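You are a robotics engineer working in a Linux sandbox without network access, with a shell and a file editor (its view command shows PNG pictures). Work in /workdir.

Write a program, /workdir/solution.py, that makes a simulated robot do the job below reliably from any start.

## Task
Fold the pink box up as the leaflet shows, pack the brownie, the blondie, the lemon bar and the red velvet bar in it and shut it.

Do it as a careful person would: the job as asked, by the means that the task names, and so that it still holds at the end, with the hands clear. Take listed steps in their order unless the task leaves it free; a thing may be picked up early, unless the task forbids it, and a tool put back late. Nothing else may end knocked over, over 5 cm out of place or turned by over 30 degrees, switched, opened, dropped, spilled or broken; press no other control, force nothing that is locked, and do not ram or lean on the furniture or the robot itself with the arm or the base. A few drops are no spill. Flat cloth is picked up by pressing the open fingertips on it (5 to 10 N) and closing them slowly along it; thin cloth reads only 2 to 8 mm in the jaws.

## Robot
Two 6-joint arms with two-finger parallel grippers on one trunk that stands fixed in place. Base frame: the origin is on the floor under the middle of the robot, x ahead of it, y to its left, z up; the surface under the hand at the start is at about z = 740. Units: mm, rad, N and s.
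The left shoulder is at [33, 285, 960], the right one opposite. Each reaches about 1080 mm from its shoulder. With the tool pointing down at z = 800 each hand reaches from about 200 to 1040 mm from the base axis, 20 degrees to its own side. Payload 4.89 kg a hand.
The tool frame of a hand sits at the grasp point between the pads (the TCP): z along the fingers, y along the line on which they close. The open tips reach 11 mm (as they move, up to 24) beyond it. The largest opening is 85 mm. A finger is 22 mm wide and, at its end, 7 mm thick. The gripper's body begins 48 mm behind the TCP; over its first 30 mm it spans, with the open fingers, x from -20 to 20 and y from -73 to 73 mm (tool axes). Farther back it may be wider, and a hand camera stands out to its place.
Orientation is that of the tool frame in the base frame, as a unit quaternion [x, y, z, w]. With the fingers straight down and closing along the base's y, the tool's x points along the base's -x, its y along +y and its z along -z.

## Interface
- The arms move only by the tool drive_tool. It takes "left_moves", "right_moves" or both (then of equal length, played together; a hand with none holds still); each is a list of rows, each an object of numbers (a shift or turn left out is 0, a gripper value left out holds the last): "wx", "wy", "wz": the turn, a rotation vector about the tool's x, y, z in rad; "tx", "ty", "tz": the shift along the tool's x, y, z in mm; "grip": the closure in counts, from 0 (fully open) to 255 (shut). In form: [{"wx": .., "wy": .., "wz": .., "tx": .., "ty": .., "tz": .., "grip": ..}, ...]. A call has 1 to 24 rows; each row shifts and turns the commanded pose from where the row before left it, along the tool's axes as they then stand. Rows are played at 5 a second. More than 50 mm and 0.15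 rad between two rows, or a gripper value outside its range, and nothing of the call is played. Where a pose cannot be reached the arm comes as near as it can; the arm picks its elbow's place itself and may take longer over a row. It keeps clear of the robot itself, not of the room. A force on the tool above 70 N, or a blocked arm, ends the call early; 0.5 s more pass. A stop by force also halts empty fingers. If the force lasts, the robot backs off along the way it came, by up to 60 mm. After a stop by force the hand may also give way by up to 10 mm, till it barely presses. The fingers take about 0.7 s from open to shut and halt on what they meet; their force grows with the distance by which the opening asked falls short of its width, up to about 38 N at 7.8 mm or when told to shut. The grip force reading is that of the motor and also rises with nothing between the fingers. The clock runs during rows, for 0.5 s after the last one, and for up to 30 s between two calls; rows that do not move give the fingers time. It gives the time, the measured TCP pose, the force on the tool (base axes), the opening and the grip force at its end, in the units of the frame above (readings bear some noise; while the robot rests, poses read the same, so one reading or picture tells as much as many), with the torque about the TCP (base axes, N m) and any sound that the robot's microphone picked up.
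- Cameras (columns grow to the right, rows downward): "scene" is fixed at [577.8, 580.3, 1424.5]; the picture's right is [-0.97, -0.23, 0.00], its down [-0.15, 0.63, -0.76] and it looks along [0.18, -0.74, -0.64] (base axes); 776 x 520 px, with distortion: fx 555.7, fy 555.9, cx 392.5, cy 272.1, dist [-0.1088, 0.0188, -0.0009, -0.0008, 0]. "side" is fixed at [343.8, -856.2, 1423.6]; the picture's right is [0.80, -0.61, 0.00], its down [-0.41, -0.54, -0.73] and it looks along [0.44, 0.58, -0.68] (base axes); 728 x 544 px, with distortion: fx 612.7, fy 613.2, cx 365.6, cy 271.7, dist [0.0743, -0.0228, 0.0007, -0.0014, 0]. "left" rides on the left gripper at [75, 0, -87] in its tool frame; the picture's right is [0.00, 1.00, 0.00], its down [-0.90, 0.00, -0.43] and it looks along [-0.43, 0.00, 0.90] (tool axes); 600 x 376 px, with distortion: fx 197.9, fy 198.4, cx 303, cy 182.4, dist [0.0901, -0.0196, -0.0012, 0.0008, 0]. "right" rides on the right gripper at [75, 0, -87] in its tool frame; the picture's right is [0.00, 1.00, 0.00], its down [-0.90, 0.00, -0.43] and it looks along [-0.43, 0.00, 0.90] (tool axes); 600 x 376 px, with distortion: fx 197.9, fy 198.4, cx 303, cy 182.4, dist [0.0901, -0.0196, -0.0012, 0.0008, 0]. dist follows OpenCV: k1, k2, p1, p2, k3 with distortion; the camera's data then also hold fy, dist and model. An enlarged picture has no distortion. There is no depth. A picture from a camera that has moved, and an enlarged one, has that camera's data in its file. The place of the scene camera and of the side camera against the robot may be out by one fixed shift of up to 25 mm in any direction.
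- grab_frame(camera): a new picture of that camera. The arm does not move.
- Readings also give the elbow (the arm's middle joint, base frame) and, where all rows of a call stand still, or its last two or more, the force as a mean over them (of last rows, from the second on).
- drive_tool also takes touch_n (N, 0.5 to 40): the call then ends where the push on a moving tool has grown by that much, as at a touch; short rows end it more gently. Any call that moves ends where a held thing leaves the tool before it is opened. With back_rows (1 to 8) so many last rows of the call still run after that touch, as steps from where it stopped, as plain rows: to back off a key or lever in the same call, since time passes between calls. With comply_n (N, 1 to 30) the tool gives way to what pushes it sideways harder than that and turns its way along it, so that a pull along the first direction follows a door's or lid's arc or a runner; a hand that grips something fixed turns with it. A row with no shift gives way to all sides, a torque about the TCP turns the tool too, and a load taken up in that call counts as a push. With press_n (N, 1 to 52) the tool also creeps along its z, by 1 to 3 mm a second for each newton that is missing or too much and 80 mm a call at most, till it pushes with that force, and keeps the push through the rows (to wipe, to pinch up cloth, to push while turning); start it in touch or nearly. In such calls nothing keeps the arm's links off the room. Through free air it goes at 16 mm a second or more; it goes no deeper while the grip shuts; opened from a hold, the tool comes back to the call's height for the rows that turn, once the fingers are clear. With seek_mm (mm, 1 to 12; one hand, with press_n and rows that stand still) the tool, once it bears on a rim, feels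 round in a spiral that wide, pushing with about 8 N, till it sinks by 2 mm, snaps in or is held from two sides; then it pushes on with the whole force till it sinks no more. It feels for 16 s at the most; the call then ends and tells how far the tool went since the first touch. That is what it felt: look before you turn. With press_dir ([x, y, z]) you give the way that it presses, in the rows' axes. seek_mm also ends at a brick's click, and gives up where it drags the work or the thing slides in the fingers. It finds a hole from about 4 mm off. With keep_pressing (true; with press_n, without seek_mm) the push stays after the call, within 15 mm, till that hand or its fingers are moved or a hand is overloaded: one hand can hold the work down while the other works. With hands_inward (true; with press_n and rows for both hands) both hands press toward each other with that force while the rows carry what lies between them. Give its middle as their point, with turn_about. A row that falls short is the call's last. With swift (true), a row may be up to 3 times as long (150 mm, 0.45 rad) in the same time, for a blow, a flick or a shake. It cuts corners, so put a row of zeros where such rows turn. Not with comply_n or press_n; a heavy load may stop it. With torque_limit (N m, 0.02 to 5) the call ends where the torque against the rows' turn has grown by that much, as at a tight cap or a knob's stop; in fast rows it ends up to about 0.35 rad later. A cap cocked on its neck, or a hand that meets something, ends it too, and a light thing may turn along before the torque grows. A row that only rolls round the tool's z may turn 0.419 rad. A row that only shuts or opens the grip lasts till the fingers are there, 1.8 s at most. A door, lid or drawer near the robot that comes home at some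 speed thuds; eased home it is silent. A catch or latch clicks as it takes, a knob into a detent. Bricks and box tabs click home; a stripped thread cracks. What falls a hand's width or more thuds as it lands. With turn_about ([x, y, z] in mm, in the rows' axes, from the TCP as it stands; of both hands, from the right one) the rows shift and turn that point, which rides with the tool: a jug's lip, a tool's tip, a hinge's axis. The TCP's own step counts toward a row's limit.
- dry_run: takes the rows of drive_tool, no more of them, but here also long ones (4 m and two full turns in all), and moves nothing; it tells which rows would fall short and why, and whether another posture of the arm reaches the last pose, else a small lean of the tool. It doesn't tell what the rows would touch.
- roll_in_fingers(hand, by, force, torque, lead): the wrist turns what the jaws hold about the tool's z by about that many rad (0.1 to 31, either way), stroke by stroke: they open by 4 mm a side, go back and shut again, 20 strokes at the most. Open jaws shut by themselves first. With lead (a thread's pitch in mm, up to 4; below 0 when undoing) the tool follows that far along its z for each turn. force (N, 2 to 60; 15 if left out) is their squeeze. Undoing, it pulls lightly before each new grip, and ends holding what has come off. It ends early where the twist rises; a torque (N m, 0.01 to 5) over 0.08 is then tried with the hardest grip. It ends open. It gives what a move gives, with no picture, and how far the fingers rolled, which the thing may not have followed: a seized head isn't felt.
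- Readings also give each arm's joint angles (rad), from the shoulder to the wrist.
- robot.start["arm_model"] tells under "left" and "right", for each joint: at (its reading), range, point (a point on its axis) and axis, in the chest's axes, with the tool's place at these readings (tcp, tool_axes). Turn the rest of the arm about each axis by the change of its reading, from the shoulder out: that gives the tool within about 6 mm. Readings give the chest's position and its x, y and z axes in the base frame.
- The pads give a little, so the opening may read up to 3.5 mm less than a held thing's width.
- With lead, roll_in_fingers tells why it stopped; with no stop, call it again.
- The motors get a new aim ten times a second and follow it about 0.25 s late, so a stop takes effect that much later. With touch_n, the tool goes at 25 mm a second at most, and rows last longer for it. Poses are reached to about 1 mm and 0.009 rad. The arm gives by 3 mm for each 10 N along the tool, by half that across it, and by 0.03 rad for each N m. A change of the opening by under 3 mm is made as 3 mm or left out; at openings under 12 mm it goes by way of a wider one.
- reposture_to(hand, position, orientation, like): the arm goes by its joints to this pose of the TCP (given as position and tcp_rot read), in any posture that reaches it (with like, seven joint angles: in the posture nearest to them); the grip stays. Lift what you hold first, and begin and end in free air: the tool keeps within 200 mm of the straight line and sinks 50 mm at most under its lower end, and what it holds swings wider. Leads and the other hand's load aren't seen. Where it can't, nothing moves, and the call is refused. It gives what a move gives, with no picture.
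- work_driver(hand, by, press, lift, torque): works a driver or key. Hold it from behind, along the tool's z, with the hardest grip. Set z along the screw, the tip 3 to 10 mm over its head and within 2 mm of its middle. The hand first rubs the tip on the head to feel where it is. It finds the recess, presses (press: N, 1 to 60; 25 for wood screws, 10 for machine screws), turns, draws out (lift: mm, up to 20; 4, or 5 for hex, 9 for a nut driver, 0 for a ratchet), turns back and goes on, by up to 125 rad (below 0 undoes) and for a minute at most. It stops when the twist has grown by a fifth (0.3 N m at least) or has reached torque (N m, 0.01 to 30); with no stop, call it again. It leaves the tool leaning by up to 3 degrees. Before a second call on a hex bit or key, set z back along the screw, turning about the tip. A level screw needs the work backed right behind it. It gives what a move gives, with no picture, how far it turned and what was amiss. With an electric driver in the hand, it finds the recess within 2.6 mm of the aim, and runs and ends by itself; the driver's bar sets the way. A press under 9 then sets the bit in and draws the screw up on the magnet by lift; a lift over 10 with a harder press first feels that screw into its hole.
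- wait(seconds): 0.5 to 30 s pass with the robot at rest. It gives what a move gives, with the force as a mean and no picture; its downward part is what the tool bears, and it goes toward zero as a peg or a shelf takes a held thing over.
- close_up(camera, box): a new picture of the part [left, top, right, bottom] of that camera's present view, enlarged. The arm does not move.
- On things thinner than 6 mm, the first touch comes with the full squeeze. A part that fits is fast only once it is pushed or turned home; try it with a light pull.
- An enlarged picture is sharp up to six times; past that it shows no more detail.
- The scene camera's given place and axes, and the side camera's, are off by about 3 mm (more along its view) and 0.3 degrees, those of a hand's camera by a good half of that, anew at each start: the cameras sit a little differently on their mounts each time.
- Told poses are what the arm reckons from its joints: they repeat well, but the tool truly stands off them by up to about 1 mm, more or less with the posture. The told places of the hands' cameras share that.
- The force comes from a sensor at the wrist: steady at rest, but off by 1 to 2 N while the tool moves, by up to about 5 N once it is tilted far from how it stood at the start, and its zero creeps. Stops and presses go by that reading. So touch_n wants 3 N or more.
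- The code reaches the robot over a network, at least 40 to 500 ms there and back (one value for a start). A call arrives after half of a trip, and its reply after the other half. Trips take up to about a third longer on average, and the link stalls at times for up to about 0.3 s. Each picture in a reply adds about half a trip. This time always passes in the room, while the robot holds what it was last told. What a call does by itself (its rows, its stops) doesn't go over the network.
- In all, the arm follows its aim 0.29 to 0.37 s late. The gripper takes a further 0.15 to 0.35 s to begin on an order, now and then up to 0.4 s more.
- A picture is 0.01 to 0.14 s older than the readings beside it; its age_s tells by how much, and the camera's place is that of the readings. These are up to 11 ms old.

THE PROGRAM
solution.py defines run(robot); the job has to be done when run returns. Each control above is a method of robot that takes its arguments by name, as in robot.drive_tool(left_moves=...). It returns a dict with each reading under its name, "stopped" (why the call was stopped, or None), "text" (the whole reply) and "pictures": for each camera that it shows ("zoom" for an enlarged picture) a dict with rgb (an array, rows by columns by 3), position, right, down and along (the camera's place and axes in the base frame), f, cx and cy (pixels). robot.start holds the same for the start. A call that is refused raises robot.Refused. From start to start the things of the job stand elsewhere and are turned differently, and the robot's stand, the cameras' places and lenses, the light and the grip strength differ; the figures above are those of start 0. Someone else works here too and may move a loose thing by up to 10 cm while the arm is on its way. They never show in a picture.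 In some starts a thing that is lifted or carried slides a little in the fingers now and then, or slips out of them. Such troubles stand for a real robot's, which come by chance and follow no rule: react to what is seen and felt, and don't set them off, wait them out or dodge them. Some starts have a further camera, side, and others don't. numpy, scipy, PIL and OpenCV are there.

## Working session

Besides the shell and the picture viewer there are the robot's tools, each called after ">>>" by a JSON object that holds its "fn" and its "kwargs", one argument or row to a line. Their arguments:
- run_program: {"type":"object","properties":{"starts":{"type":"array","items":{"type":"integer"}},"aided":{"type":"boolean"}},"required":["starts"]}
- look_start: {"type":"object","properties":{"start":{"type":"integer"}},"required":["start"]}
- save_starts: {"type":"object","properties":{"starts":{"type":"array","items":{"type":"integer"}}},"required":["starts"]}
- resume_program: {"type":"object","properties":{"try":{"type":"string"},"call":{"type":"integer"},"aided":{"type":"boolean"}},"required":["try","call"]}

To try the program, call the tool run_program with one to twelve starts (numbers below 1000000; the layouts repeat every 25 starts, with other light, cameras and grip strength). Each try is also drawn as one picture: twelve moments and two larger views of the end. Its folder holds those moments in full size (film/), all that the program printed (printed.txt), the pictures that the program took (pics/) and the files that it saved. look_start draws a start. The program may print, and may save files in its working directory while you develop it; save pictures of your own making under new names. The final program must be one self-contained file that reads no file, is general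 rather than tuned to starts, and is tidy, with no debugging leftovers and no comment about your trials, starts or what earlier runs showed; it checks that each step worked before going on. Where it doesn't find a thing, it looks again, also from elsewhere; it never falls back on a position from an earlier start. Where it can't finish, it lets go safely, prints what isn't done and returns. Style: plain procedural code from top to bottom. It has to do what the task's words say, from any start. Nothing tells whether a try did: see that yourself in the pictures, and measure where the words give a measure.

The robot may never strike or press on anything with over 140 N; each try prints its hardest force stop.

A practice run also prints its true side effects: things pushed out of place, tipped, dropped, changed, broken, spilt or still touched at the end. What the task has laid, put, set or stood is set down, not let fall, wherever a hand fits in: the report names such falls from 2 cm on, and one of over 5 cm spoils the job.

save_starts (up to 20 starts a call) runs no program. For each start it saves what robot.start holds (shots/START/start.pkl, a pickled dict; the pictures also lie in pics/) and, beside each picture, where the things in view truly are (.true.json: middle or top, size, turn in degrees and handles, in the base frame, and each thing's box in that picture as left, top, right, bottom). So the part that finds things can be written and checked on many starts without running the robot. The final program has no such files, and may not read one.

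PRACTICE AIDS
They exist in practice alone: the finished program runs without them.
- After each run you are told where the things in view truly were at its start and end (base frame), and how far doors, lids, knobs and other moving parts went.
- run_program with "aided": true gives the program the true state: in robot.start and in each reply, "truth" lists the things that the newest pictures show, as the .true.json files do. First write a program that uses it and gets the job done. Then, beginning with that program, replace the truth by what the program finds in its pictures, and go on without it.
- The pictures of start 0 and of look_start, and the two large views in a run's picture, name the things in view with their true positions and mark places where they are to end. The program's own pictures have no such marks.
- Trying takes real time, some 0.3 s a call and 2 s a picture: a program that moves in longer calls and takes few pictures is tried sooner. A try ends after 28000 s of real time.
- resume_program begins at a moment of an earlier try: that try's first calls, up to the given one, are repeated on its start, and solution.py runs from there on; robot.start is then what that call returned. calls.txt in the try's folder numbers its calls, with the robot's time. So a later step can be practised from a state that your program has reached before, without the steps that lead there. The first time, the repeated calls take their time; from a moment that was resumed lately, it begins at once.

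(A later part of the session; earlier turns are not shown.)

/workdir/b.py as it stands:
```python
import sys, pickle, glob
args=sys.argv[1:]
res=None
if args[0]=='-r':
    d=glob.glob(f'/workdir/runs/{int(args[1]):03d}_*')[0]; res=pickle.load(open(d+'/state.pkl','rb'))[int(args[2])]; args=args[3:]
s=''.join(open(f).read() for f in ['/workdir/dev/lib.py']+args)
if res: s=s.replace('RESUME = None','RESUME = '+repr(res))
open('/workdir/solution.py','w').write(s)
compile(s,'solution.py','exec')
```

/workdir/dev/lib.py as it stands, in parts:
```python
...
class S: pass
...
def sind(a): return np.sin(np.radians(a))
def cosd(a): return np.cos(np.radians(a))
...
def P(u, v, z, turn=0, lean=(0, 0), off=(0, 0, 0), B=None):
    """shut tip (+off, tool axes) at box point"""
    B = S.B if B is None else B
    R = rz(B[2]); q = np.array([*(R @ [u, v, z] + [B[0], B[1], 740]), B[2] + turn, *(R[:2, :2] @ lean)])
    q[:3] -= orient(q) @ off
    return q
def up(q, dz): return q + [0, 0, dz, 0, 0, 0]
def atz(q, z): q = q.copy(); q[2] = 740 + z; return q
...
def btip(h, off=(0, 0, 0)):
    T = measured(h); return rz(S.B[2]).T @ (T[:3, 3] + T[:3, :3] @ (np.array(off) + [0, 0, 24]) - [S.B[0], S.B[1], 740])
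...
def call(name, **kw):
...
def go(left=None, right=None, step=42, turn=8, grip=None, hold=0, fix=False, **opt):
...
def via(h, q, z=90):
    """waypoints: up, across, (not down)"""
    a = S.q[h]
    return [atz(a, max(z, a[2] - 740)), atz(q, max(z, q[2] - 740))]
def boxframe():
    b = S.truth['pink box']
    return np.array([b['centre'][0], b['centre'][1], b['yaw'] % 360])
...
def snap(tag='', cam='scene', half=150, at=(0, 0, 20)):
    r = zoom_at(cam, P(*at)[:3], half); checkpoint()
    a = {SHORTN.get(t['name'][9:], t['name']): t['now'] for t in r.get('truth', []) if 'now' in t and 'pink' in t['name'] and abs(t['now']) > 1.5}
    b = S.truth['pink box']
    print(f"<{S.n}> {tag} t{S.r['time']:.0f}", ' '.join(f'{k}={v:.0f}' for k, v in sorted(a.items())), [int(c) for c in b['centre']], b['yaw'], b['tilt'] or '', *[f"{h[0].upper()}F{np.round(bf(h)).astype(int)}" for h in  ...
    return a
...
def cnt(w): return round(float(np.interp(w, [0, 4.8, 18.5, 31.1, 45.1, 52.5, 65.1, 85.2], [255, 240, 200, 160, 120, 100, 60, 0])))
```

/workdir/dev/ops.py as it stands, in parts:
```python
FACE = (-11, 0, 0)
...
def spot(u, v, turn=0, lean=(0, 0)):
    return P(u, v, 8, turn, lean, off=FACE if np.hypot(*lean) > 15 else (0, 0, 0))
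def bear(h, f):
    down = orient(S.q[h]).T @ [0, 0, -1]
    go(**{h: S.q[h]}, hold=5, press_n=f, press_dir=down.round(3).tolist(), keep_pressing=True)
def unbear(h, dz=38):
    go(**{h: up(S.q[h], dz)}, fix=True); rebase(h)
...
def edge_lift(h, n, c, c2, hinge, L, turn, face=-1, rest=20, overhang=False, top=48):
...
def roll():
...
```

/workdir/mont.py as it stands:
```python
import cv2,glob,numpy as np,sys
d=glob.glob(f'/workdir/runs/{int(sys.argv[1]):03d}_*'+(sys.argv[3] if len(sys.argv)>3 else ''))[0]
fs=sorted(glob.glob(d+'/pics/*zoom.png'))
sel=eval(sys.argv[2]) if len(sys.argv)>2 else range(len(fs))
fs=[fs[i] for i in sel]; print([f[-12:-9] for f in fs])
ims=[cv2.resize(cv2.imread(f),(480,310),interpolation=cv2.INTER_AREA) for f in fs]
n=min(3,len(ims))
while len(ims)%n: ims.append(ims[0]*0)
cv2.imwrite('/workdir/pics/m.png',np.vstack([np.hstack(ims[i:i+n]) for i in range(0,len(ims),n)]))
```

```bash
cd /workdir && python3 mont.py 25 "[-8,-7,-6,-4,-3,-1]"
```

```text
['116', '118', '120', '125', '127', '131']
```

View /workdir/pics/m.png

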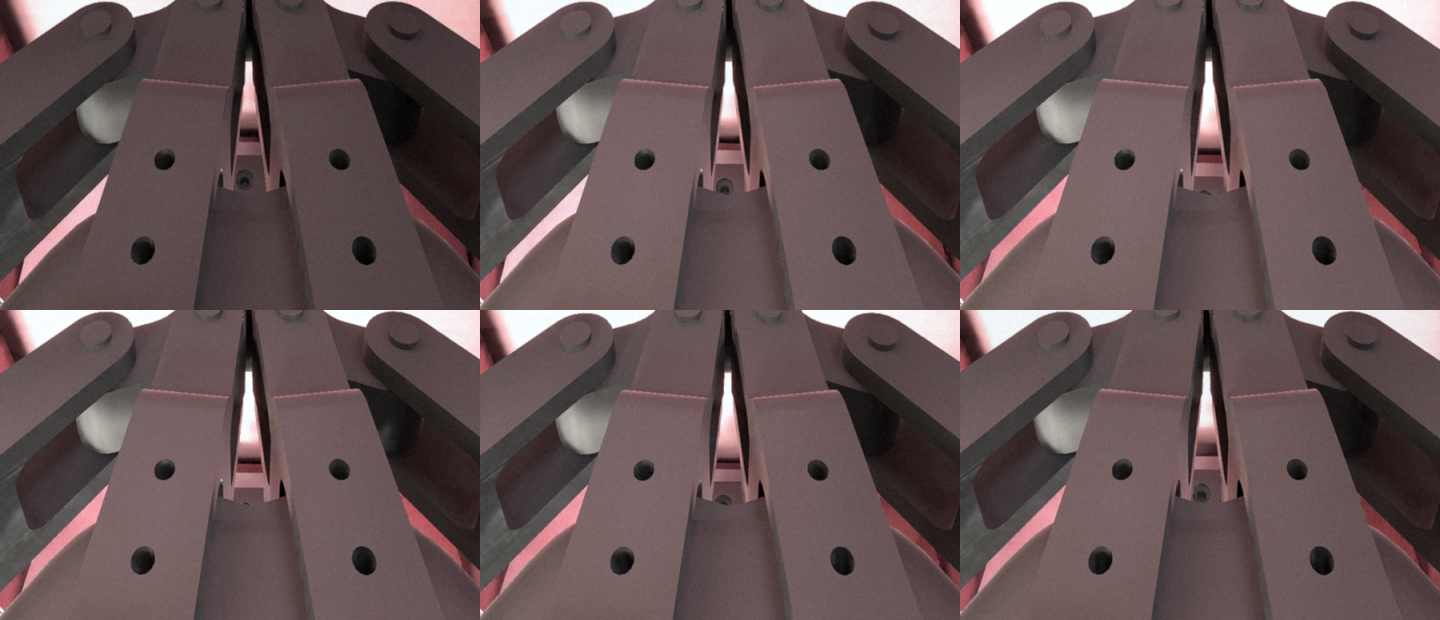

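```bash
cd /workdir && cat >> dev/ops.py <<'EOF'
def overbend(h, Q, hinge, over, r=34, dwell=10, tag=''):
    def on(a, r): return Q(hinge + r * cosd(a) + 1.5 * sind(a), 1.5 + r * sind(a) - 1.5 * cosd(a))
    way = [b for b in (110, 130, 145, 160) if b < over - 5]
    go(**{h: [Q(hinge + 18, 24), Q(hinge + 2, 26)] + [on(b, r) for b in way] + [on(over, r + 2)]}, step=20, hold=dwell)
    snap(tag + ' over', at=(0, 230, 20)); print('   ', btip(h))
    go(**{h: [on(b, r) for b in way[::-1] + [90]] + [Q(hinge + 20, 40), Q(hinge + 30, 75)]}, step=25, fix=True)
    snap(tag + ' rest', at=(0, 230, 20))
def wings():
    q = spot(-20, 205, 90, (0, 40))
    go(left=via('left', q, 100) + [atz(q, 30), q], right=via('right', P(150, 245, 100)) + [P(150, 245, 60)], grip={'left': 255, 'right': 255})
    bear('left', 45)
    Q = edge_lift('right', (1, 0), 245, 255, 77.2, 43.5, 0, face=-1, overhang=True)
    overbend('right', Q, 77.2, 178, tag='near wing')
    go(right=[P(110, 290, 90), P(-120, 290, 90), P(-140, 250, 60)])
    unbear('left'); go(left=spot(10, 205, 90, (0, 40))); bear('left', 45)
    Q = edge_lift('right', (-1, 0), 235, 265, 77.2, 43.5, 0, face=1)
    overbend('right', Q, 77.2, 178, tag='far wing')
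def flap(over):
    go(right=[P(-110, 290, 90), P(-60, 360, 90, 45), P(0, 360, 70, 90)])
    Q = edge_lift('right', (0, 1), 0, 0, 300.7, 43.3, 90, face=-1)
    overbend('right', Q, 300.7, over, tag='flap', dwell=4)
EOF
cat > dev/g1.py <<'EOF'
def main(robot):
    S.B = boxframe()
    go(left=up(S.q['left'], 70), fix=True)
    go(grip={'left': 255}, hold=2)
    go(left=P(0, -83, 60)); go(left=P(0, -83, 45), step=3, touch_n=15); snap(f"top {btip('left')}")
    go(left=P(0, -83, 80), fix=True); unbear('right', 100); snap('tray')
    wings(); flap(115)
EOF
python3 b.py -r 25 102 dev/ops.py dev/g1.py; cat fake.py
```

```text
"""kinematic dry run of solution.py: reach, joint limits, clearance between the arms"""
import sys, pickle, json, glob, numpy as np, runpy, os
sys.path.insert(0, '/workdir/dev'); import kin
from scipy.spatial.transform import Rotation as Rot
class Fake:
    class Refused(Exception): pass
    def __init__(s, n, box=None):
        s.start = d = pickle.load(open(f'/workdir/shots/{n}/start.pkl', 'rb')); T = {}
        for f in glob.glob(f'/workdir/shots/{n}/pics/*.true.json'):
            for t in json.load(open(f))['things']: T[t['name']] = t
        if box: T['pink box'].update(centre=[box[0], box[1], 741], yaw=box[2])
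        d['truth'] = s.truth = list(T.values())
        s.q = {h: np.array(d[h + '_joint angles'])[kin.J] for h in ('left', 'right')}
        s.T = {}; s.w = {'left': 85.2, 'right': 85.2}; s.t = 0; s.n = 0; s.verbose = True; s.worst = (999,)
        for h in s.q:
            T = np.eye(4); T[:3, :3] = Rot.from_quat(d[h + '_tcp_rot']).as_matrix(); T[:3, 3] = d[h + '_position']; s.T[h] = T
    def reply(s):
        r = dict(time=s.t, stopped=None, text='', truth=s.truth, pictures={})
        for h in s.q:
            r.update({h + '_position': s.T[h][:3, 3].tolist(), h + '_tcp_rot': Rot.from_matrix(s.T[h][:3, :3]).as_quat().tolist(), h + '_ft_force': [0, 0, 0], h + '_ft_torque': [0, 0, 0], h + '_width': s.w[h], h + '_grip_force': 0})
        return r
    def drive_tool(s, left_moves=None, right_moves=None, **kw):
        s.n += 1; M = {h: m for h, m in (('left', left_moves), ('right', right_moves)) if m}
        N = len(next(iter(M.values()))); assert 1 <= N <= 24; s.t += N * .2 + .8
        msg = {}; best = (999,); k = 3 if kw.get('swift') else 1
        for i in range(N):
            for h, m in M.items():
                r = m[i]; w = np.array([r.get(k, 0) for k in ('wx', 'wy', 'wz')]); t = np.array([r.get(k, 0) for k in ('tx', 'ty', 'tz')])
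                if np.linalg.norm(t) > 50 * k or (np.linalg.norm(w) > .15 * k and not (np.linalg.norm(t) < 1e-3 and np.linalg.norm(w[:2]) < 1e-6 and abs(w[2]) < .419)): msg[h + ' ROW TOO LONG'] = (i, np.linalg.norm(t).round(), np.linalg.norm(w).round(3))
                D = np.eye(4); D[:3, :3] = Rot.from_rotvec(w).as_matrix(); D[:3, 3] = t; s.T[h] = s.T[h] @ D
                if 'grip' in r: s.w[h] = float(np.interp(r['grip'], [0, 60, 100, 120, 160, 200, 240, 255], [85.2, 65.1, 52.5, 45.1, 31.1, 18.5, 4.8, 0]))
                s.q[h], e = kin.ik(h, s.T[h], s.q[h])
                L = kin.lim(h); mar = np.minimum(s.q[h] - L[:, 0], L[:, 1] - s.q[h])
                if e > 1: msg[h + ' SHORT'] = (i, round(e), s.T[h][:3, 3].round().tolist())
                for j in range(6):
                    if mar[j] < (0.25 if j == 2 else 0.1): msg[f'{h} j{j+1}'] = (i, round(mar[j], 2))
            C = {h: kin.caps(h, s.q[h], s.w[h]) for h in s.q}
            best = min(best, (*kin.clear(C['left'], C['right']), i))
        if best[0] < 25: msg['clear'] = (round(best[0]), *best[1:])
        s.worst = min(s.worst, best)
        if msg: print(f'   FAKE call {s.n}', msg)
        return s.reply()
    def close_up(s, **kw): s.n += 1; return s.reply()
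    def wait(s, **kw): s.n += 1; return s.reply()
    def grab_frame(s, camera): s.n += 1; r = s.reply(); r['pictures'] = {camera: s.start['pictures'][camera]}; return r
if __name__ == '__main__':
    os.makedirs('/tmp/fk', exist_ok=True); os.chdir('/tmp/fk')
    for a in sys.argv[1:]:
        a = [float(x) for x in a.split(',')]; print('== start', a)
        f = Fake(int(a[0]), a[1:] or None); runpy.run_path('/workdir/solution.py')['run'](f); print('time', round(f.t), 'worst', f.worst)
```

```bash
cd /workdir && cat > dev/k1.py <<'EOF'
def main(robot):
    S.B = boxframe(); S.fake=True
    go(left=P(0,-83,80), right=spot(0, 55, 90, (0, -10))+[0,0,90,0,0,0])
    wings(); flap(115)
EOF
python3 b.py dev/ops.py dev/k1.py && python3 fake.py 181,687,-202,181 181,745,-141,180 | grep -v "^<\|pass\|down" ; python3 b.py -r 25 102 dev/ops.py dev/g1.py
```

```text
== start [181.0, 687.0, -202.0, 181.0]
   FAKE call 2 {'left j3': (16, np.float64(0.0)), 'left SHORT': (16, 27, [710.0, -400.0, 773.0])}
   FAKE call 3 {'left SHORT': (5, 26, [710.0, -400.0, 773.0]), 'left j3': (5, np.float64(0.0))}
   FAKE call 7 {'clear': (24, 'cam', 'link', 6)}
    [ 52.3 255.    4.3]
   FAKE call 12 {'left SHORT': (1, 24, [710.0, -400.0, 811.0]), 'left j3': (1, np.float64(0.0))}
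   FAKE call 13 {'left SHORT': (0, 85, [695.0, -400.0, 792.0]), 'left j3': (1, np.float64(0.22))}
   FAKE call 14 {'left j3': (5, np.float64(0.22))}
   FAKE call 17 {'clear': (23, 'cam', 'cam', 11)}
   FAKE call 21 {'clear': (22, 'cam', 'cam', 3)}
    [-52.3 265.    4.3]
   FAKE call 23 {'clear': (22, 'cam', 'cam', 2)}
    [  0.  297.8  34.8]
time 66 worst (21.609834043643644, 'cam', 'cam', 3)
== start [181.0, 745.0, -141.0, 180.0]
   FAKE call 2 {'left j3': (12, np.float64(0.0)), 'left SHORT': (16, 284, [765.0, -339.0, 773.0])}
   FAKE call 3 {'left SHORT': (5, 284, [765.0, -339.0, 773.0])}
    [ 52.3 255.    4.3]
   FAKE call 12 {'left SHORT': (1, 211, [765.0, -339.0, 811.0]), 'left j3': (0, np.float64(0.0))}
   FAKE call 13 {'left j3': (0, np.float64(0.07))}
   FAKE call 17 {'clear': (23, 'cam', 'cam', 11)}
   FAKE call 21 {'clear': (22, 'cam', 'cam', 3)}
    [-52.3 265.    4.3]
   FAKE call 23 {'clear': (22, 'cam', 'cam', 2)}
    [ -0.  297.8  34.8]
time 66 worst (21.62212160861172, 'cam', 'cam', 2)
```

```bash
cd /workdir && python3 b.py dev/ops.py dev/k1.py && python3 fake.py 181,687,-92,181 181,745,-31,180 | grep -v "^<\|pass\|down"
cat >> dev/ops.py <<'EOF'
def drag(target):
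    def G(B, z): return P(0, -83, z, B=B)
    go(left=G(S.B, 25), fix=True)
    go(grip={'left': 255}, hold=3); print('drag grip', S.r['left_width'])
    go(left=[G(S.B + (target - S.B) * s, 25.5) for s in np.linspace(0, 1, 5)], step=20, turn=4)
    go(grip={'left': cnt(30)}, hold=2)
    S.B = target; go(left=G(S.B, 80), fix=True); snap('dragged')
    if not S.fake: S.B = boxframe()
EOF
cat > dev/g1.py <<'EOF'
def main(robot):
    S.B = boxframe()
    go(left=up(S.q['left'], 70), fix=True)
    go(grip={'left': 255}, hold=2)
    go(left=P(0, -83, 60)); go(left=P(0, -83, 45), step=3, touch_n=15); snap(f"top {btip('left')}")
    go(left=P(0, -83, 80), grip={'left': cnt(30)}, fix=True); unbear('right', 100); snap('tray')
    go(right=P(150, 200, 100, 0))
    drag(np.array([680, -92, 180.]))
    wings(); flap(115)
EOF
python3 b.py -r 25 102 dev/ops.py dev/g1.py
```

```text
== start [181.0, 687.0, -92.0, 181.0]
    [ 52.3 255.    4.3]
   FAKE call 11 {'clear': (17, 'cam', 'link', 3)}
   FAKE call 12 {'clear': (23, 'cam', 'cam', 0)}
   FAKE call 17 {'clear': (23, 'cam', 'cam', 11)}
   FAKE call 21 {'clear': (22, 'cam', 'cam', 3)}
    [-52.3 265.    4.3]
   FAKE call 23 {'clear': (22, 'cam', 'cam', 2)}
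    [ -0.  297.8  34.8]
time 66 worst (16.575323027179167, 'cam', 'link', 3)
== start [181.0, 745.0, -31.0, 180.0]
    [ 52.3 255.    4.3]
   FAKE call 11 {'clear': (17, 'cam', 'link', 3)}
   FAKE call 12 {'clear': (23, 'cam', 'cam', 0)}
   FAKE call 17 {'clear': (23, 'cam', 'cam', 11)}
   FAKE call 21 {'clear': (22, 'cam', 'cam', 3)}
    [-52.3 265.    4.3]
   FAKE call 23 {'clear': (22, 'cam', 'cam', 2)}
    [ -0.  297.8  34.8]
time 66 worst (16.559887710229553, 'cam', 'link', 3)
```

>>> {"fn": "resume_program", "kwargs": {
  "try": "025_start181",
  "call": 102,
  "aided": true
}}

```text
start 181: the program ran to its end; ended at 243 s after 50 calls; force stops 0; side effects: treat box lid is still touched; picture: runs/026_start181/film.png
truly, at the start (base frame, mm): pink box middle [737.0, -62.0, 741.0], turned 175.0 degrees; brownie middle [864.0, 246.0, 753.0], turned -81.0 degrees; pink box inside top [737.0, -64.0, 743.0], turned 175.0 degrees; blondie middle [919.0, 82.0, 753.0], turned -46.0 degrees; lemon bar middle [739.0, 204.0, 753.0], turned -145.0 degrees; red velvet bar middle [673.0, 279.0, 753.0], turned -77.0 degrees; pink box right back ear middle [621.0, -165.0, 741.0], turned to 0.0 degrees (shut 90.0, open 0.0); pink box right side middle [630.0, -54.0, 741.0], turned to -0.0 degrees (shut 90.0, open 0.0); pink box right lid wing middle [622.0, -276.0, 741.0], turned to 0.0 degrees (shut 90.0, open 0.0); pink box back wall middle [728.0, -174.0, 741.0], turned to -0.0 degrees (shut 90.0, open 0.0); teal stop peg middle [750.0, 445.0, 761.0], turned 180.0 degrees; peg block middle [750.0, 445.0, 747.0], turned -90.0 degrees; pink box lid middle [719.0, -281.0, 741.0], turned to 0.0 degrees (shut 90.0, open 0.0); pink box right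 front ear middle [639.0, 58.0, 741.0], turned to -0.0 degrees (shut 90.0, open 0.0); letter t tile middle [715.0, 515.0, 752.0], turned -102.0 degrees; letter a tile middle [785.0, 515.0, 752.0], turned -70.0 degrees
truly, at the end (base frame, mm): pink box middle [681.0, -93.0, 742.0], turned 180.0 degrees; brownie middle [864.0, 246.0, 753.0], turned -81.0 degrees; pink box inside top [681.0, -95.0, 743.0], turned 180.0 degrees; blondie middle [919.0, 82.0, 753.0], turned -46.0 degrees; lemon bar middle [739.0, 204.0, 753.0], turned -145.0 degrees; red velvet bar middle [673.0, 279.0, 753.0], turned -77.0 degrees; pink box lid middle [681.0, -313.0, 741.0], turned to 0.2 degrees (shut 90.0, open 0.0); pink box right lid wing middle [606.0, -316.0, 761.0], turned to 95.7 degrees (shut 90.0, open 0.0); pink box lid flap middle [681.0, -404.0, 760.0], turned to 60.2 degrees (shut 90.0, open 0.0); pink box back wall middle [681.0, -206.0, 741.0], turned to -0.2 degrees (shut 90.0, open 0.0); pink box left lid wing middle [756.0, -316.0, 761.0], turned to 95.7 degrees (shut 90.0, open 0.0); pink box right back ear middle [627.0, -183.0, 768.0], turned to 77.0 degrees (shut 90.0, open 0.0); pink box left back ear middle [735.0, -182.0, 767.0], turned to 79.1 degrees (shut 90.0, open 0.0); pink box right side middle [599.0, -93.0, 767.0], turned to 88.8 degrees (shut 90.0, open 0.0); pink box left side middle [763.0, -93.0, 767.0], turned to 89.7 degrees (shut 90.0, open 0.0); pink box inner wall middle [682.0, -14.0, 768.0], turned to 96.2 degrees (shut 90.0, open 0.0)
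truly, parts that move: pink box right back ear turns from 90 (shut) to 0 (open) degrees: 0 at the start, 0 to 77.1 on the way, 77 at the end; pink box right side turns from 90 (shut) to 0 (open) degrees: -0 at the start, -0 to 90 on the way, 88.8 at the end; pink box right lid wing turns from 90 (shut) to 0 (open) degrees: 0 at the start, 0 to 172 on the way, 95.7 at the end; pink box back wall turns from 90 (shut) to 0 (open) degrees: -0 at the start, -0.2 to 0.6 on the way, -0.2 at the end; pink box lid turns from 90 (shut) to 0 (open) degrees: 0 at the start, -0.7 to 0.2 on the way, 0.2 at the end; pink box right front ear turns from 90 (shut) to 0 (open) degrees: -0 at the start, -0 to 90 on the way, 89.6 at the end; pink box wall top turns from 90 (shut) to 0 (open) degrees: 92.1 at the start, 70.2 to 96.2 on the way, 82.9 at the end; pink box inner wall turns from 90 (shut) to 0 (open) degrees: 63.8 at the start, 62.9 to 109.1 on the way, 96.2 at the end
<108> top [ -1.  -83.   54.6] t166 eFB=79 eNB=77 eNF=90 far=90 h1=90 h2=83 h3=96 near=89 [687, -202, 741] -179.0  LF[1 0 2] RF[ 3  2 44]
  [110] fix right [ -2.    0.6 -19.6]
<111> tray t169 eFB=79 eNB=77 eNF=90 far=90 h1=90 h2=83 h3=96 near=89 [687, -202, 741] -179.0  LF[ 0  0 -1] RF[0 0 0]
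drag grip 9.7
<118> dragged t182 eFB=79 eNB=77 eNF=90 far=90 h1=90 h2=83 h3=96 near=89 [680, -93, 742] 180.0  LF[ 1 -1 -1] RF[0 0 0]
  [121] fix right [ 0.3 -1.1  0.2]
 down [128.1 245.  -11.7] [-0.4  0.3  0.4]
 pass 1 [106.6 245.8  18.6] [ 6.3  0.6 -0.8]
<125> near wing over t198 eFB=79 eNB=77 far=90 h3=96 near=89 wN=172 [681, -93, 742] -180.0  LF[ 2 -2 44] RF[3 0 5]
    [ 50.4 254.2   7.3]
  [126] fix right [2.1 0.1 1.3]
<127> near wing rest t201 eFB=79 eNB=77 far=90 h3=96 near=89 wN=96 [681, -93, 742] -180.0  LF[ 2 -2 44] RF[-1  0  0]
  [129] fix left [  0.1  -1.5 -27.9]
 down [-127.3  235.6   -0.5] [-0.8  0.3  0.4]
 pass 1 [-107.1  235.3   30.8] [-9.3 -0.1  1.9]
  [135] fix right [-3.1  0.2 -1.9]
 pass 2 [-106.1  264.9   21.5] [-4.9 -1.3 -2. ]
<139> far wing over t222 eFB=79 eNB=77 far=90 h3=96 near=89 wF=172 wN=96 [681, -93, 742] 180.0  LF[ 9 -3 45] RF[-3  0  4]
    [-51.8 265.2   7.4]
<141> far wing rest t225 eFB=79 eNB=77 far=90 h3=96 near=89 wF=96 wN=96 [681, -93, 742] 180.0  LF[ 8 -3 45] RF[0 0 0]
 down [ -0.7 351.2  -0.5] [-0.7  0.3  2.2]
 pass 1 [ -0.4 333.1  29.1] [ 0.8 10.4  4.7]
  [146] fix right [-0.4  4.2 -2. ]
 pass 2 [ -0.7 330.4  22.5] [-0.8  5.6  1. ]
<150> flap over t242 eFB=79 eNB=77 far=90 flap=117 h3=96 near=89 wF=96 wN=96 [681, -93, 742] 180.0  LF[ 8 -3 45] RF[0 3 0]
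    [  0.8 297.   34.8]
<152> flap rest t243 eFB=79 eNB=77 far=90 flap=60 h3=96 near=89 wF=96 wN=96 [681, -93, 742] 180.0  LF[ 7 -2 45] RF[0 0 0]
```

```bash
cd /workdir
cat >> dev/ops.py <<'EOF'
def lidpt(b, l, s, d):
    return 86.5 + 51.1 * cosd(b) + s * cosd(b + l) - d * sind(b + l), 1.4 + 51.1 * sind(b) + s * sind(b + l) + d * cosd(b + l)
def back():
    k = dict(at=(0, 100, 60), half=170)
    def W(b, l, d=16): return P(76, *lidpt(b, l, 75, d), -90, (0, b + l - 50))
    q = P(0, -83, 58, 90, (0, 35), off=FACE)
    go(left=via('left', q, 100) + [q], right=via('right', W(0, 0, 70), 110) + [W(0, 0, 70)], grip={'right': cnt(30)}, fix=True)
    bear('left', 15); print('holder', btip('left', FACE))
    go(right=W(0, 0), step=20); go(grip={'right': 255}, hold=3); print('wing grip', S.r['right_width'])
    go(right=[W(b, 0) for b in range(10, 91, 10)], hold=8); snap('back up', **k)
    go(right=[W(90 - l, l) for l in range(10, 51, 10)] + [W(45, 25)]); snap('lid creased', **k)
    go(grip={'right': cnt(30)}, hold=2)
    go(right=W(45, 25, 75), fix=True); snap('back rest', **k)
def shut():
    k = dict(at=(0, 0, 60), half=170)
    def L(b, l, s=110, d=-1.5, lean=None): return P(0, *lidpt(b, l, s, d), 90, (0, -np.interp(b + l, [70, 160], [55, 25])), off=FACE)
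    go(right=[atz(S.q['right'], 260), P(0, 260, 260, 0), L(45, 20, d=-40)], grip={'right': 255}, fix=True)
    go(right=[L(45, 20), L(60, 22), L(75, 24), L(89, 26)], step=25); snap('back closed', **k)
    go(right=[L(89, l) for l in (35, 45, 55)], step=20); snap('wings in', **k)
    unbear('left')
    def T(v, z): return P(0, v, z, -90, (0, 20), off=(11, 0, 0))
    go(left=[P(0, -150, 110, 0, (0, 20)), T(-125, 90), T(-120, 58)], fix=True)
    go(right=[L(89, l) for l in (64, 71)], step=20); snap('low', **k)
    go(left=T(-77, 57), step=10); snap('tucked', **k)
    go(right=[L(89, l) for l in (75, 79, 83)], step=5); snap('entered', **k)
    go(left=[T(-110, 60), T(-130, 100)])
    go(right=L(89, 95), step=4, touch_n=10); snap('pressed', **k)
    call('wait', seconds=3)
    go(right=up(S.q['right'], 60), step=10); snap('free', **k)
    call('wait', seconds=5); snap('later', **k)
EOF
cat > dev/k1.py <<'EOF'
def main(robot):
    S.B = boxframe(); S.fake=True
    go(left=spot(10, 205, 90, (0, 40)), right=P(0,330,75,90))
    unbear('left'); back(); shut()
EOF
cat > dev/g1.py <<'EOF'
def main(robot):
    unbear('left'); back(); shut()
EOF
python3 b.py dev/ops.py dev/k1.py && python3 fake.py 181,687,-92,181 181,745,-31,180 | grep -v "^<\|pass\|down"; python3 b.py -r 26 152 dev/ops.py dev/g1.py
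```

```text
== start [181.0, 687.0, -92.0, 181.0]
holder [  0. -83.  58.]
wing grip 0.0
time 59 worst (32.593139908214795, 'link', 'cam', 0)
== start [181.0, 745.0, -31.0, 180.0]
holder [  0. -83.  58.]
wing grip 0.0
time 59 worst (32.59362648404168, 'link', 'cam', 0)
```

>>> {"fn": "resume_program", "kwargs": {
  "try": "026_start181",
  "call": 152,
  "aided": true
}}

```text
start 181: the program ran to its end; ended at 309 s after 38 calls; force stops 0; side effects: none; picture: runs/027_start181/film.png
truly, at the start (base frame, mm): pink box middle [737.0, -62.0, 741.0], turned 175.0 degrees; brownie middle [864.0, 246.0, 753.0], turned -81.0 degrees; pink box inside top [737.0, -64.0, 743.0], turned 175.0 degrees; blondie middle [919.0, 82.0, 753.0], turned -46.0 degrees; lemon bar middle [739.0, 204.0, 753.0], turned -145.0 degrees; red velvet bar middle [673.0, 279.0, 753.0], turned -77.0 degrees; pink box right back ear middle [621.0, -165.0, 741.0], turned to 0.0 degrees (shut 90.0, open 0.0); pink box right side middle [630.0, -54.0, 741.0], turned to -0.0 degrees (shut 90.0, open 0.0); pink box right lid wing middle [622.0, -276.0, 741.0], turned to 0.0 degrees (shut 90.0, open 0.0); pink box back wall middle [728.0, -174.0, 741.0], turned to -0.0 degrees (shut 90.0, open 0.0); teal stop peg middle [750.0, 445.0, 761.0], turned 180.0 degrees; peg block middle [750.0, 445.0, 747.0], turned -90.0 degrees; pink box lid middle [719.0, -281.0, 741.0], turned to 0.0 degrees (shut 90.0, open 0.0); pink box right front ear middle [639.0, 58.0, 741.0], turned to -0.0 degrees (shut 90.0, open 0.0); letter t tile middle [715.0, 515.0, 752.0], turned -102.0 degrees; letter a tile middle [785.0, 515.0, 752.0], turned -70.0 degrees
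truly, at the end (base frame, mm): pink box middle [682.0, -113.0, 741.0], turned 180.0 degrees; brownie middle [864.0, 246.0, 753.0], turned -81.0 degrees; pink box inside top [682.0, -115.0, 743.0], turned 180.0 degrees; blondie middle [919.0, 82.0, 753.0], turned -46.0 degrees; lemon bar middle [739.0, 204.0, 753.0], turned -145.0 degrees; red velvet bar middle [673.0, 279.0, 753.0], turned -77.0 degrees; pink box wall top middle [682.0, -29.0, 793.0], turned to 83.4 degrees (shut 90.0, open 0.0); pink box inner wall middle [682.0, -33.0, 768.0], turned to 95.8 degrees (shut 90.0, open 0.0); pink box front wall middle [682.0, -26.0, 767.0], turned to 89.5 degrees (shut 90.0, open 0.0); pink box right front ear middle [630.0, -29.0, 768.0], turned to 89.6 degrees (shut 90.0, open 0.0); pink box left front ear middle [735.0, -30.0, 768.0], turned to 89.6 degrees (shut 90.0, open 0.0); pink box right side middle [600.0, -112.0, 767.0], turned to 88.9 degrees (shut 90.0, open 0.0); pink box left side middle [764.0, -113.0, 767.0], turned to 89.0 degrees (shut 90.0, open 0.0); pink box right back ear middle [627.0, -202.0, 768.0], turned to 77.2 degrees (shut 90.0, open 0.0); pink box left back ear middle [735.0, -202.0, 767.0], turned to 79.2 degrees (shut 90.0, open 0.0); pink box back wall middle [681.0, -225.0, 744.0], turned to 4.9 degrees (shut 90.0, open 0.0)
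truly, parts that move: pink box right back ear turns from 90 (shut) to 0 (open) degrees: 0 at the start, 0 to 80.6 on the way, 77.2 at the end; pink box right side turns from 90 (shut) to 0 (open) degrees: -0 at the start, -0 to 88.9 on the way, 88.9 at the end; pink box right lid wing turns from 90 (shut) to 0 (open) degrees: 0 at the start, 0 to 172 on the way, 89.5 at the end; pink box back wall turns from 90 (shut) to 0 (open) degrees: -0 at the start, -0.2 to 23.6 on the way, 4.9 at the end; pink box lid turns from 90 (shut) to 0 (open) degrees: 0 at the start, -0.7 to 93.2 on the way, 44.8 at the end; pink box right front ear turns from 90 (shut) to 0 (open) degrees: -0 at the start, -0 to 91 on the way, 89.6 at the end; pink box inner wall turns from 90 (shut) to 0 (open) degrees: 98.3 at the start, 95.8 to 98.3 on the way, 95.8 at the end; pink box front wall turns from 90 (shut) to 0 (open) degrees: 89.5 at the start, 89.5 to 90.6 on the way, 89.5 at the end
  [153] fix left [  0.4  -0.9 -27.2]
holder [ -0.3 -82.9  53.9]
wing grip 2.8
<162> back up t264 back=24 eNB=81 eNF=91 far=89 flap=49 h1=91 h2=83 h3=96 lid=82 near=89 wN=89 [682, -97, 761] 178.0 13 LF[ -3 -10  14] RF[ 2 10  0]
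<164> lid creased t267 back=16 eNB=77 eNF=90 far=89 flap=55 h1=90 h2=83 h3=96 lid=67 near=89 wN=90 [681, -111, 750] 180.0 6 LF[ 1 -1 14] RF[ 0  1 -1]
<167> back rest t270 back=3 eFB=79 eNB=77 eNF=90 far=89 h1=90 h2=83 h3=96 lid=35 near=89 wN=90 [682, -113, 741] 180.0  LF[ 2  0 15] RF[-1  1  0]
<171> back closed t280 eNB=77 eNF=91 far=89 flap=84 h1=90 h2=83 h3=96 lid=66 near=89 wF=96 wN=90 [682, -113, 741] 180.0  LF[ 2 -1 15] RF[0 1 3]
<173> wings in t282 eFB=79 eNB=77 eNF=91 far=89 flap=103 h1=90 h2=83 h3=96 lid=82 near=89 wN=90 [682, -113, 741] 180.0  LF[ 2 -1 15] RF[-1  0  4]
  [174] fix left [ -0.2  -0.4 -20.1]
<178> low t290 eFB=79 eNB=77 eNF=90 far=89 flap=116 h1=90 h2=83 h3=96 lid=93 near=89 wN=90 [682, -113, 747] 180.0 4 LF[0 1 0] RF[0 0 4]
<180> tucked t292 eFB=79 eNB=77 eNF=90 far=89 flap=116 h1=90 h2=83 h3=96 lid=93 near=89 wN=90 [682, -113, 746] 180.0 3 LF[ 0  0 -1] RF[-1  0  4]
<182> entered t294 back=5 eFB=79 eNB=77 eNF=90 far=89 h1=90 h2=83 h3=96 lid=45 near=89 wN=90 [682, -113, 741] 180.0  LF[0 0 0] RF[ 0 -1  2]
<185> pressed t298 back=5 eFB=79 eNB=77 eNF=90 far=89 h1=90 h2=83 h3=96 lid=45 near=89 wN=90 [682, -113, 741] 180.0  LF[-1  1  0] RF[0 0 2]
<188> free t303 back=5 eFB=79 eNB=77 eNF=90 far=89 h1=90 h2=83 h3=96 near=89 wF=96 wN=90 [682, -113, 741] 180.0  LF[-1  1  0] RF[0 0 0]
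<190> later t309 back=5 eFB=79 eNB=77 eNF=90 far=89 h1=90 h2=83 h3=96 near=89 wF=96 wN=90 [682, -113, 741] 180.0  LF[-1  1  0] RF[0 0 1]
```

```bash
cd /workdir && python3 mont.py 27 "[-11,-10,-9,-8,-7,-1]"
```

```text
['204', '206', '209', '214', '216', '234']
```

View /workdir/pics/m.png

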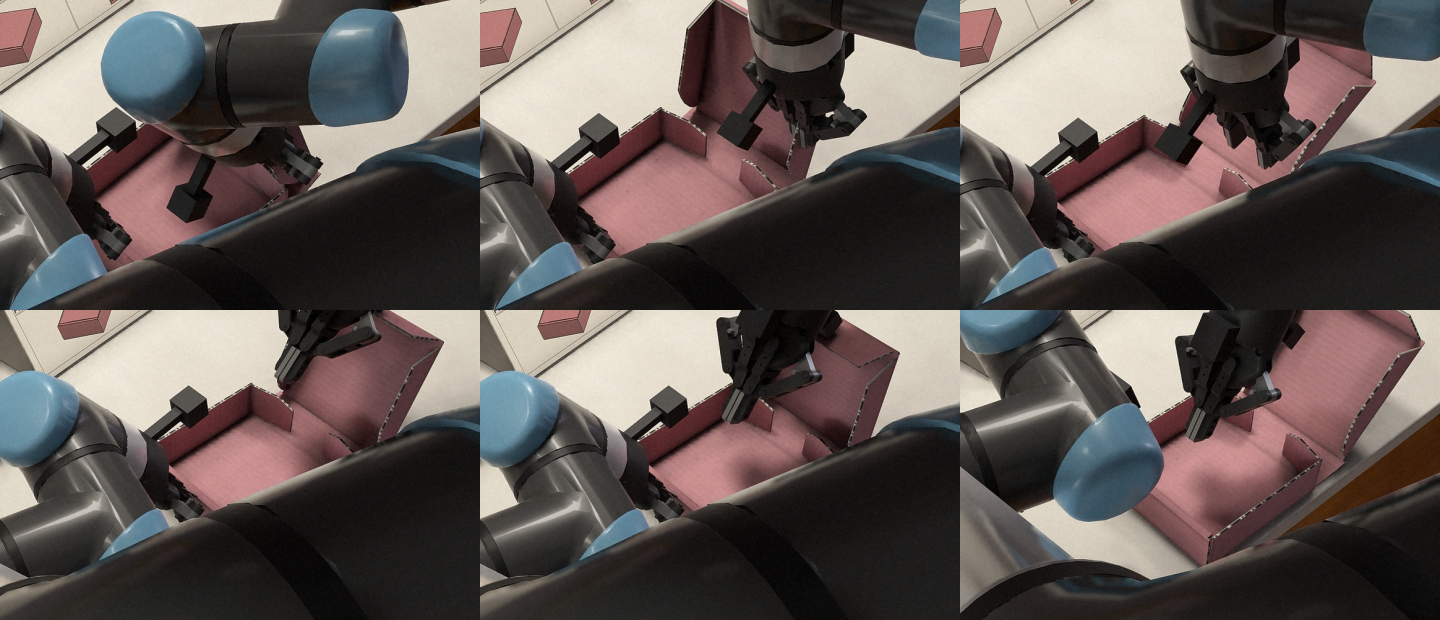

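```bash
cd /workdir && cat dev/e4.py | head -60; grep -l "grip\|cake" runs/0*/printed.txt; for d in runs/01[2-5]*; do echo $d; head -30 $d/printed.txt | cut -c1-170; done | head -90
```

```text
def A(robot):
    S.B=B=boxframe()
    H=tip(B,[40,0,3],[-0.45,0.7,-0.75],y=[-1,0,0])
    def L(u,z,v=0): return tip(B,[u-11,v,z],[0,0,-1],x=[1,0,0])
    go(left=moved(H,[0,0,100]),right=moved(L(-140,0),[0,0,120]),grip={'left':255,'right':255})
    go(left=moved(H,[0,0,-17]),right=L(-140,0.5),step=20)
    z0=0.5
    Lh=52; u0=-131
    def arc(a): return L(u0+Lh*(1-np.cos(np.radians(a))),z0+Lh*np.sin(np.radians(a)))
    go(right=L(u0,z0),step=5)
    r=go(right=[arc(0)]*3+[arc(a) for a in np.linspace(0,30,9)[1:]],press_n=18,press_dir=[1,0,0]); print(bf('right'),btip('right',(11,0,24)),ang())
    def back(u=-140):
        p=btip('right',(11,0,24))
        go(right=[L(u,p[2]+3),L(u,1)],step=25); print('  back',ang())
    back()
    go(right=[L(-132,1)]+[arc(a) for a in (5,10,15,20,25,30,35,40)]+[L(-108,33)],step=8); print(bf('right'),btip('right',(11,0,24)),ang())
    back()
    def on(a,r=35):
        a=np.radians(a); u=-81.4-r*np.cos(a)-1.5*np.sin(a); z=1.5+r*np.sin(a)-1.5*np.cos(a)
        return u,z
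    for a in (90,105,120,140,170):
        path=[L(-130,14),L(-118,26),L(-83,30)]
        for b in np.linspace(90,a,(a-90)//15+1)[1:]:
            path.append(L(*on(b,35)))
        go(right=path,step=15,hold=2); print(a,bf('right'),btip('right',(11,0,24)),ang())
        go(right=path[::-1],step=25); print('  back',bf('right'),ang())
    call('wait',seconds=15); snap('wait')
def Bv(robot):
    S.B=B=boxframe()
    H=tip(B,[0,-120,3],[0,-0.7,-0.75],x=[0,1,0])
    def L(v,z): return tip(B,[0,v-11,z],[0,0,-1],x=[0,-1,0])
    go(right=moved(H,[0,0,100]),left=moved(L(-202,0),[0,0,120]),grip={'left':255,'right':255})
    go(right=moved(H,[0,0,-17]),left=L(-202,0.5),step=20); st()
    z0=0.5; Lh=50; u0=-192
    def arc(a): return L(u0+Lh*(1-np.cos(np.radians(a))),z0+Lh*np.sin(np.radians(a)))
    go(left=L(u0,z0),step=5)
    r=go(left=[arc(0)]*3+[arc(a) for a in np.linspace(0,30,9)[1:]],press_n=18,press_dir=[-1,0,0]); print(bf('left'),btip('left',(-11,0,24)),ang(at=(0,-150,0),half=100))
    def back(u=-202):
        p=btip('left',(11,0,24))
        go(left=[L(u,p[2]+3),L(u,1)],step=25); print('  back',ang(at=(0,-150,0),half=100))
    back()
    go(left=[L(-193,1)]+[arc(a) for a in (5,10,15,20,25,30,35,40)]+[L(-170,33)],step=8); print(bf('left'),btip('left',(-11,0,24)),ang(at=(0,-150,0),half=100))
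    back()
    H2=tip(B,[0,0,3],[0,-0.7,-0.75],x=[0,1,0])
    go(right=[moved(H,[0,0,20]),moved(H2,[0,0,20]),moved(H2,[0,0,-17])],step=30)
    for v,z in ((-185,8),(-175,25),(-160,45),(-130,60),(-100,70),(-80,70)):
        go(left=L(v,z),step=10,hold=2); print(v,z,bf('left'),ang(at=(0,-130,0),half=120))
    go(left=L(-200,70),step=25);  print('  back',ang(at=(0,-130,0),half=120))
def C(robot):
    w=[]
    for g in (60,100,120,130,140,160,200,240):
        go(grip={'left':g}); w.append((g,S.r['left_width'],S.r['left_grip_force']))
    print(w)
    gs=[0]+[x[0] for x in w]; ws=[85.2]+[x[1] for x in w]
    cnt=lambda o: round(np.interp(-o,-np.array(ws),gs))
    for n,o in (('brownie',45),('blondie',43.5),('lemon bar',42),('red velvet bar',40)):
        t=S.truth[n]; a=(t['yaw']+45)%90-45
        T=pose([t['centre'][0],t['centre'][1],740+3+22],rot([0,0,1],a)@axes([0,0,-1],x=[-1,0,0]))
        go(left=[moved(T,[0,0,60]),T],grip={'left':40})
        go(grip={'left':cnt(o)},hold=2); a=(S.r['left_width'],S.r['left_grip_force'])
runs/002_start0/printed.txt
runs/004_start4/printed.txt
runs/017_start6/printed.txt
runs/026_start181/printed.txt
runs/027_start181/printed.txt
runs/012_start6
z0 0.7004319455749126
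[-0.7  0.7 -0.2] [-102.3   -0.1   33.8] {'left side': 6.4}
  back [-0.5  0.3 -0.4] {'left side': 6.4}
60 [-1.   0.6 -0.8] {'left side': 6.4}
  back [-0.   0.5 -0.5] {'left side': 6.4}
90 [-0.4  0.9 -0.4] {'left side': 6.4}
  back [-0.1  0.4  0.5] {'left side': 6.4}
90 [-0.4  0.1 -0.4] {'left side': 6.4}
  back [-0.4 -0.  -0.1] {'left side': 6.4}
105 [-0.   0.5 -0.9] [-74.4  -0.6  36.1] {'left side': 6.4}
  back [0.2 0.  0.1] {'left side': 6.4}
120 [-0.3  0.2 -0.2] [-65.1   0.2  33.3] {'left side': 6.4}
  back [ 0.3  0.  -0.1] {'left side': 6.4}
135 [-0.2  0.1 -0.4] [-57.9   0.   27.2] {'left side': 6.4}
  back [-0.1  0.3 -0.1] {'left side': 6.4}
150 [-0.2  0.3  0. ] [-51.9  -0.2  21. ] {'left side': 6.4}
  back [ 0.5  0.2 -0.3] {'left side': 6.4}
170 [-0.4  0.1  0.2] [-47.2  -0.7   9.4] {'left side': 6.4}
  back [ 0.2  0.7 -0.2] {'left side': 6.4}
  <44> wait {'left side': 6.5} [738, -63, 741] 175.0  LF[ 4.2  1.3 36.7] RF[0.2 0.6 0.1]
runs/014_start31
[2]  t=6 L err[ 1.2 -0.1  0.4] F[ 0.2 -0.1  0.3] w0.0 R err[-0.1  0.2 24.5] F[-13.9  -3.3  49.3] w0.0
[  2.8 -13.5   3.1] [  -0.9 -186.2   27.5] {'wall top': 15.6, 'inner wall': 16.2}
  back {'wall top': 1.3}
[ 0.  -3.8  0.9] [   0.2 -165.1   32.2] {'inner wall': 51.4, 'wall top': 14.7}
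  back {'inner wall': 22.8, 'wall top': 3.7}
-185 8 [-0.5 -6.2  3.4] {'inner wall': 36.0, 'wall top': 5.9}
-175 25 [-1.8 -2.4  0.6] {'inner wall': 41.3, 'wall top': 10.5, 'front wall': 6.8}
-160 45 [ 0.4 -2.1 -1.8] {'inner wall': 42.6, 'wall top': 11.9, 'front wall': 20.1}
-130 60 [ 1.1 -5.   2.7] {'inner wall': 51.6, 'wall top': 15.5, 'front wall': 38.6}
-100 70 [-1.3 -2.9  2.7] {'inner wall': 51.3, 'wall top': 14.6, 'front wall': 65.3}
-80 70 [-1.3 -1.5  3.5] {'inner wall': 49.2, 'wall top': 13.7, 'front wall': 82.1}
  back {'inner wall': 26.8, 'wall top': 4.3, 'front wall': 39.4}
runs/014_start56
[(60, 65.1, 0.2), (100, 52.5, 0.0), (120, 45.1, 0.1), (130, 41.1, 0.1), (140, 38.5, 0.1), (160, 31.1, 0.0), (200, 18.5, 0.1), (240, 4.8, 0.0)]
brownie 45 120 (45.5, 0.9) 45.1 0.7 [-0.3 -0.1 -0.9] [864.0, 247.0, 782.0]
blondie 43.5 124 (42.5, 1.2) 42.5 1.0 [-0.7  0.5 -0.9] [919.0, 83.0, 782.0]
lemon bar 42 128 (42.9, 0.8) 42.9 1.5 [-1.  -0.5 -1.6] [739.0, 205.0, 782.0]
  stopped: stopped in row 3 (left hand): the held thing left the tool; the commanded pose is now the measured one
red velvet bar 40 134 (40.7, 13.8) 40.3 0.1 [-0.7 -0.1 -0.9] [673.0, 280.0, 753.0]
runs/014_start6
[-11.3  -0.4   0.7] [-124.9   -0.1   28.4] {'left side': 33.0}
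  back {'left side': 11.8}
[-6.1  1.1  3.1] [-106.3   -0.1   34. ] {'left side': 62.9}
  back {'left side': 30.4}
90 [-6.2 -1.3 -0.6] [-80.5  -0.1  28.8] {'left side': 95.7}
  back [ 0.4  0.6 -0.7] {'left side': 49.9}
105 [-4.9  0.4 -1.5] [-71.    0.6  33.9] {'left side': 111.4}
  back [ 0.3  0.6 -0.4] {'left side': 59.1}
120 [-4.8  0.5  0.5] [-61.6   0.5  31. ] {'left side': 127.2}
  back [-0.4  0.6 -0.3] {'left side': 68.7}
140 [-10.1   0.7   3.3] [-54.5   0.9  27.1] {'left side': 139.8, 'left back ear': -10.6, 'left front ear': -10.6}
  back [-0.   0.4  0. ] {'left side': 77.4}
170 [-18.5   1.8  17.7] [-50.9   0.6  20.3] {'left side': 156.7, 'left back ear': -60.7, 'left front ear': -60.7}
  back [ 0.1  0.3 -0.5] {'left side': 87.5, 'left front ear': -35.1, 'left back ear': -35.1}
  <33> wait {'left side': 87.5, 'left front ear': -35.1, 'left back ear': -35.1} [738, -63, 741] 175.0  LF[ 7.1  1.4 49.1] RF[ 0.4  0.4 -0.4]
runs/015_start31
[-10.8  -0.3   5. ] [-52.    0.2  29.7] {'left side': 139.8, 'left back ear': -9.2, 'left front ear': -9.2}
155 [-14.8  -1.    6.2] [-46.6   0.3  27.1] {'left side': 146.9, 'left back ear': -27.8, 'left front ear': -27.9}
165 [-10.2   2.    8.7] [-43.1   0.3  21. ] {'left side': 157.2, 'left back ear': -63.8, 'left front ear': -63.9}
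172 [-8.4  3.1 14.3] [-41.3   0.2  17.7] {'left side': 160.7, 'left back ear': -76.9, 'left front ear': -76.9}
back {'left side': 89.1, 'left back ear': -37.4, 'left front ear': -37.4}
ear 90 [-0.6  1.8  0.2] {'left back ear': 93.7, 'left side': 92.0, 'left front ear': -37.4}
  back {'left back ear': 47.2, 'left side': 88.9, 'left front ear': -37.4}
ear 130 [0.4 0.8 0.5] {'left back ear': 133.7, 'left side': 88.6, 'left front ear': -37.4}
  back {'left back ear': 69.6, 'left side': 84.9, 'left front ear': -37.4}
ear 160 [ 1.4 -0.1 -0.7] {'left back ear': 158.6, 'left side': 82.4, 'left front ear': -37.4}
  back {'left back ear': 83.5, 'left side': 82.4, 'left front ear': -37.4}
runs/015_start56
0 z0 2.5000000000000497 [0.  2.1 9.8] [-1.1 -3.8  7.3] 85.8
  <6>  {} [736, -74, 741] 175.0  LF[ 0.4  0.  -0.5] RF[-0.3 -0.4 -0.6]
255 z0 2.700239948411138 [ 3.9  0.2 10.8] [ 0.1 -4.8  9.4] 0.0
  <12>  {} [736, -89, 742] 176.0  LF[ 0.9 -0.1 -1. ] RF[-0.2 -0.9  0. ]
0 z0 2.6001793497570027 [ 4.4  0.  24.7] [  1.5 -10.2  22.4] 87.0
  stopped: stopped in row 2 (right hand): the held thing left the tool; the commanded pose is now the measured one
  <18>  {'right lid wing': 0.9} [735, -101, 742] 176.0  LF[ 0.5  0.8 -0.3] RF[-0.1 -0.8 -0.3]
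[20]  t=33 L err[ 0.8  0.5 24.8] F[-6.8  2.7 41.1] w0.0 R err[-0.1  0.  -0.7] F[ 0.3  0.7 -0.3] w0.0
[ 0.8 11.6  3.2] {'lid flap': 33.8, 'right lid wing': 0.9}
[-0.4  3.9  2.6] {'lid flap': 98.9, 'right lid wing': 0.9}
back {'lid flap': 49.0, 'right lid wing': 0.9}
flat [ 0.6 -3.1  4.4] {'right lid wing': 0.9}
back {'lid flap': 18.5, 'right lid wing': 0.9}
runs/015_start6
[[-0.1 -1.  -0.1]
 [-1.   0.1  0. ]
 [ 0.   0.1 -1. ]]
z0 0.15110506133898305
4 [ 0.1  0.  -1. ] [-131.6    0.4   12.1] 85.2 {}
7 [ 0.5  0.3 -0.7] [-130.8    0.2   12.2] 85.2 {}
```

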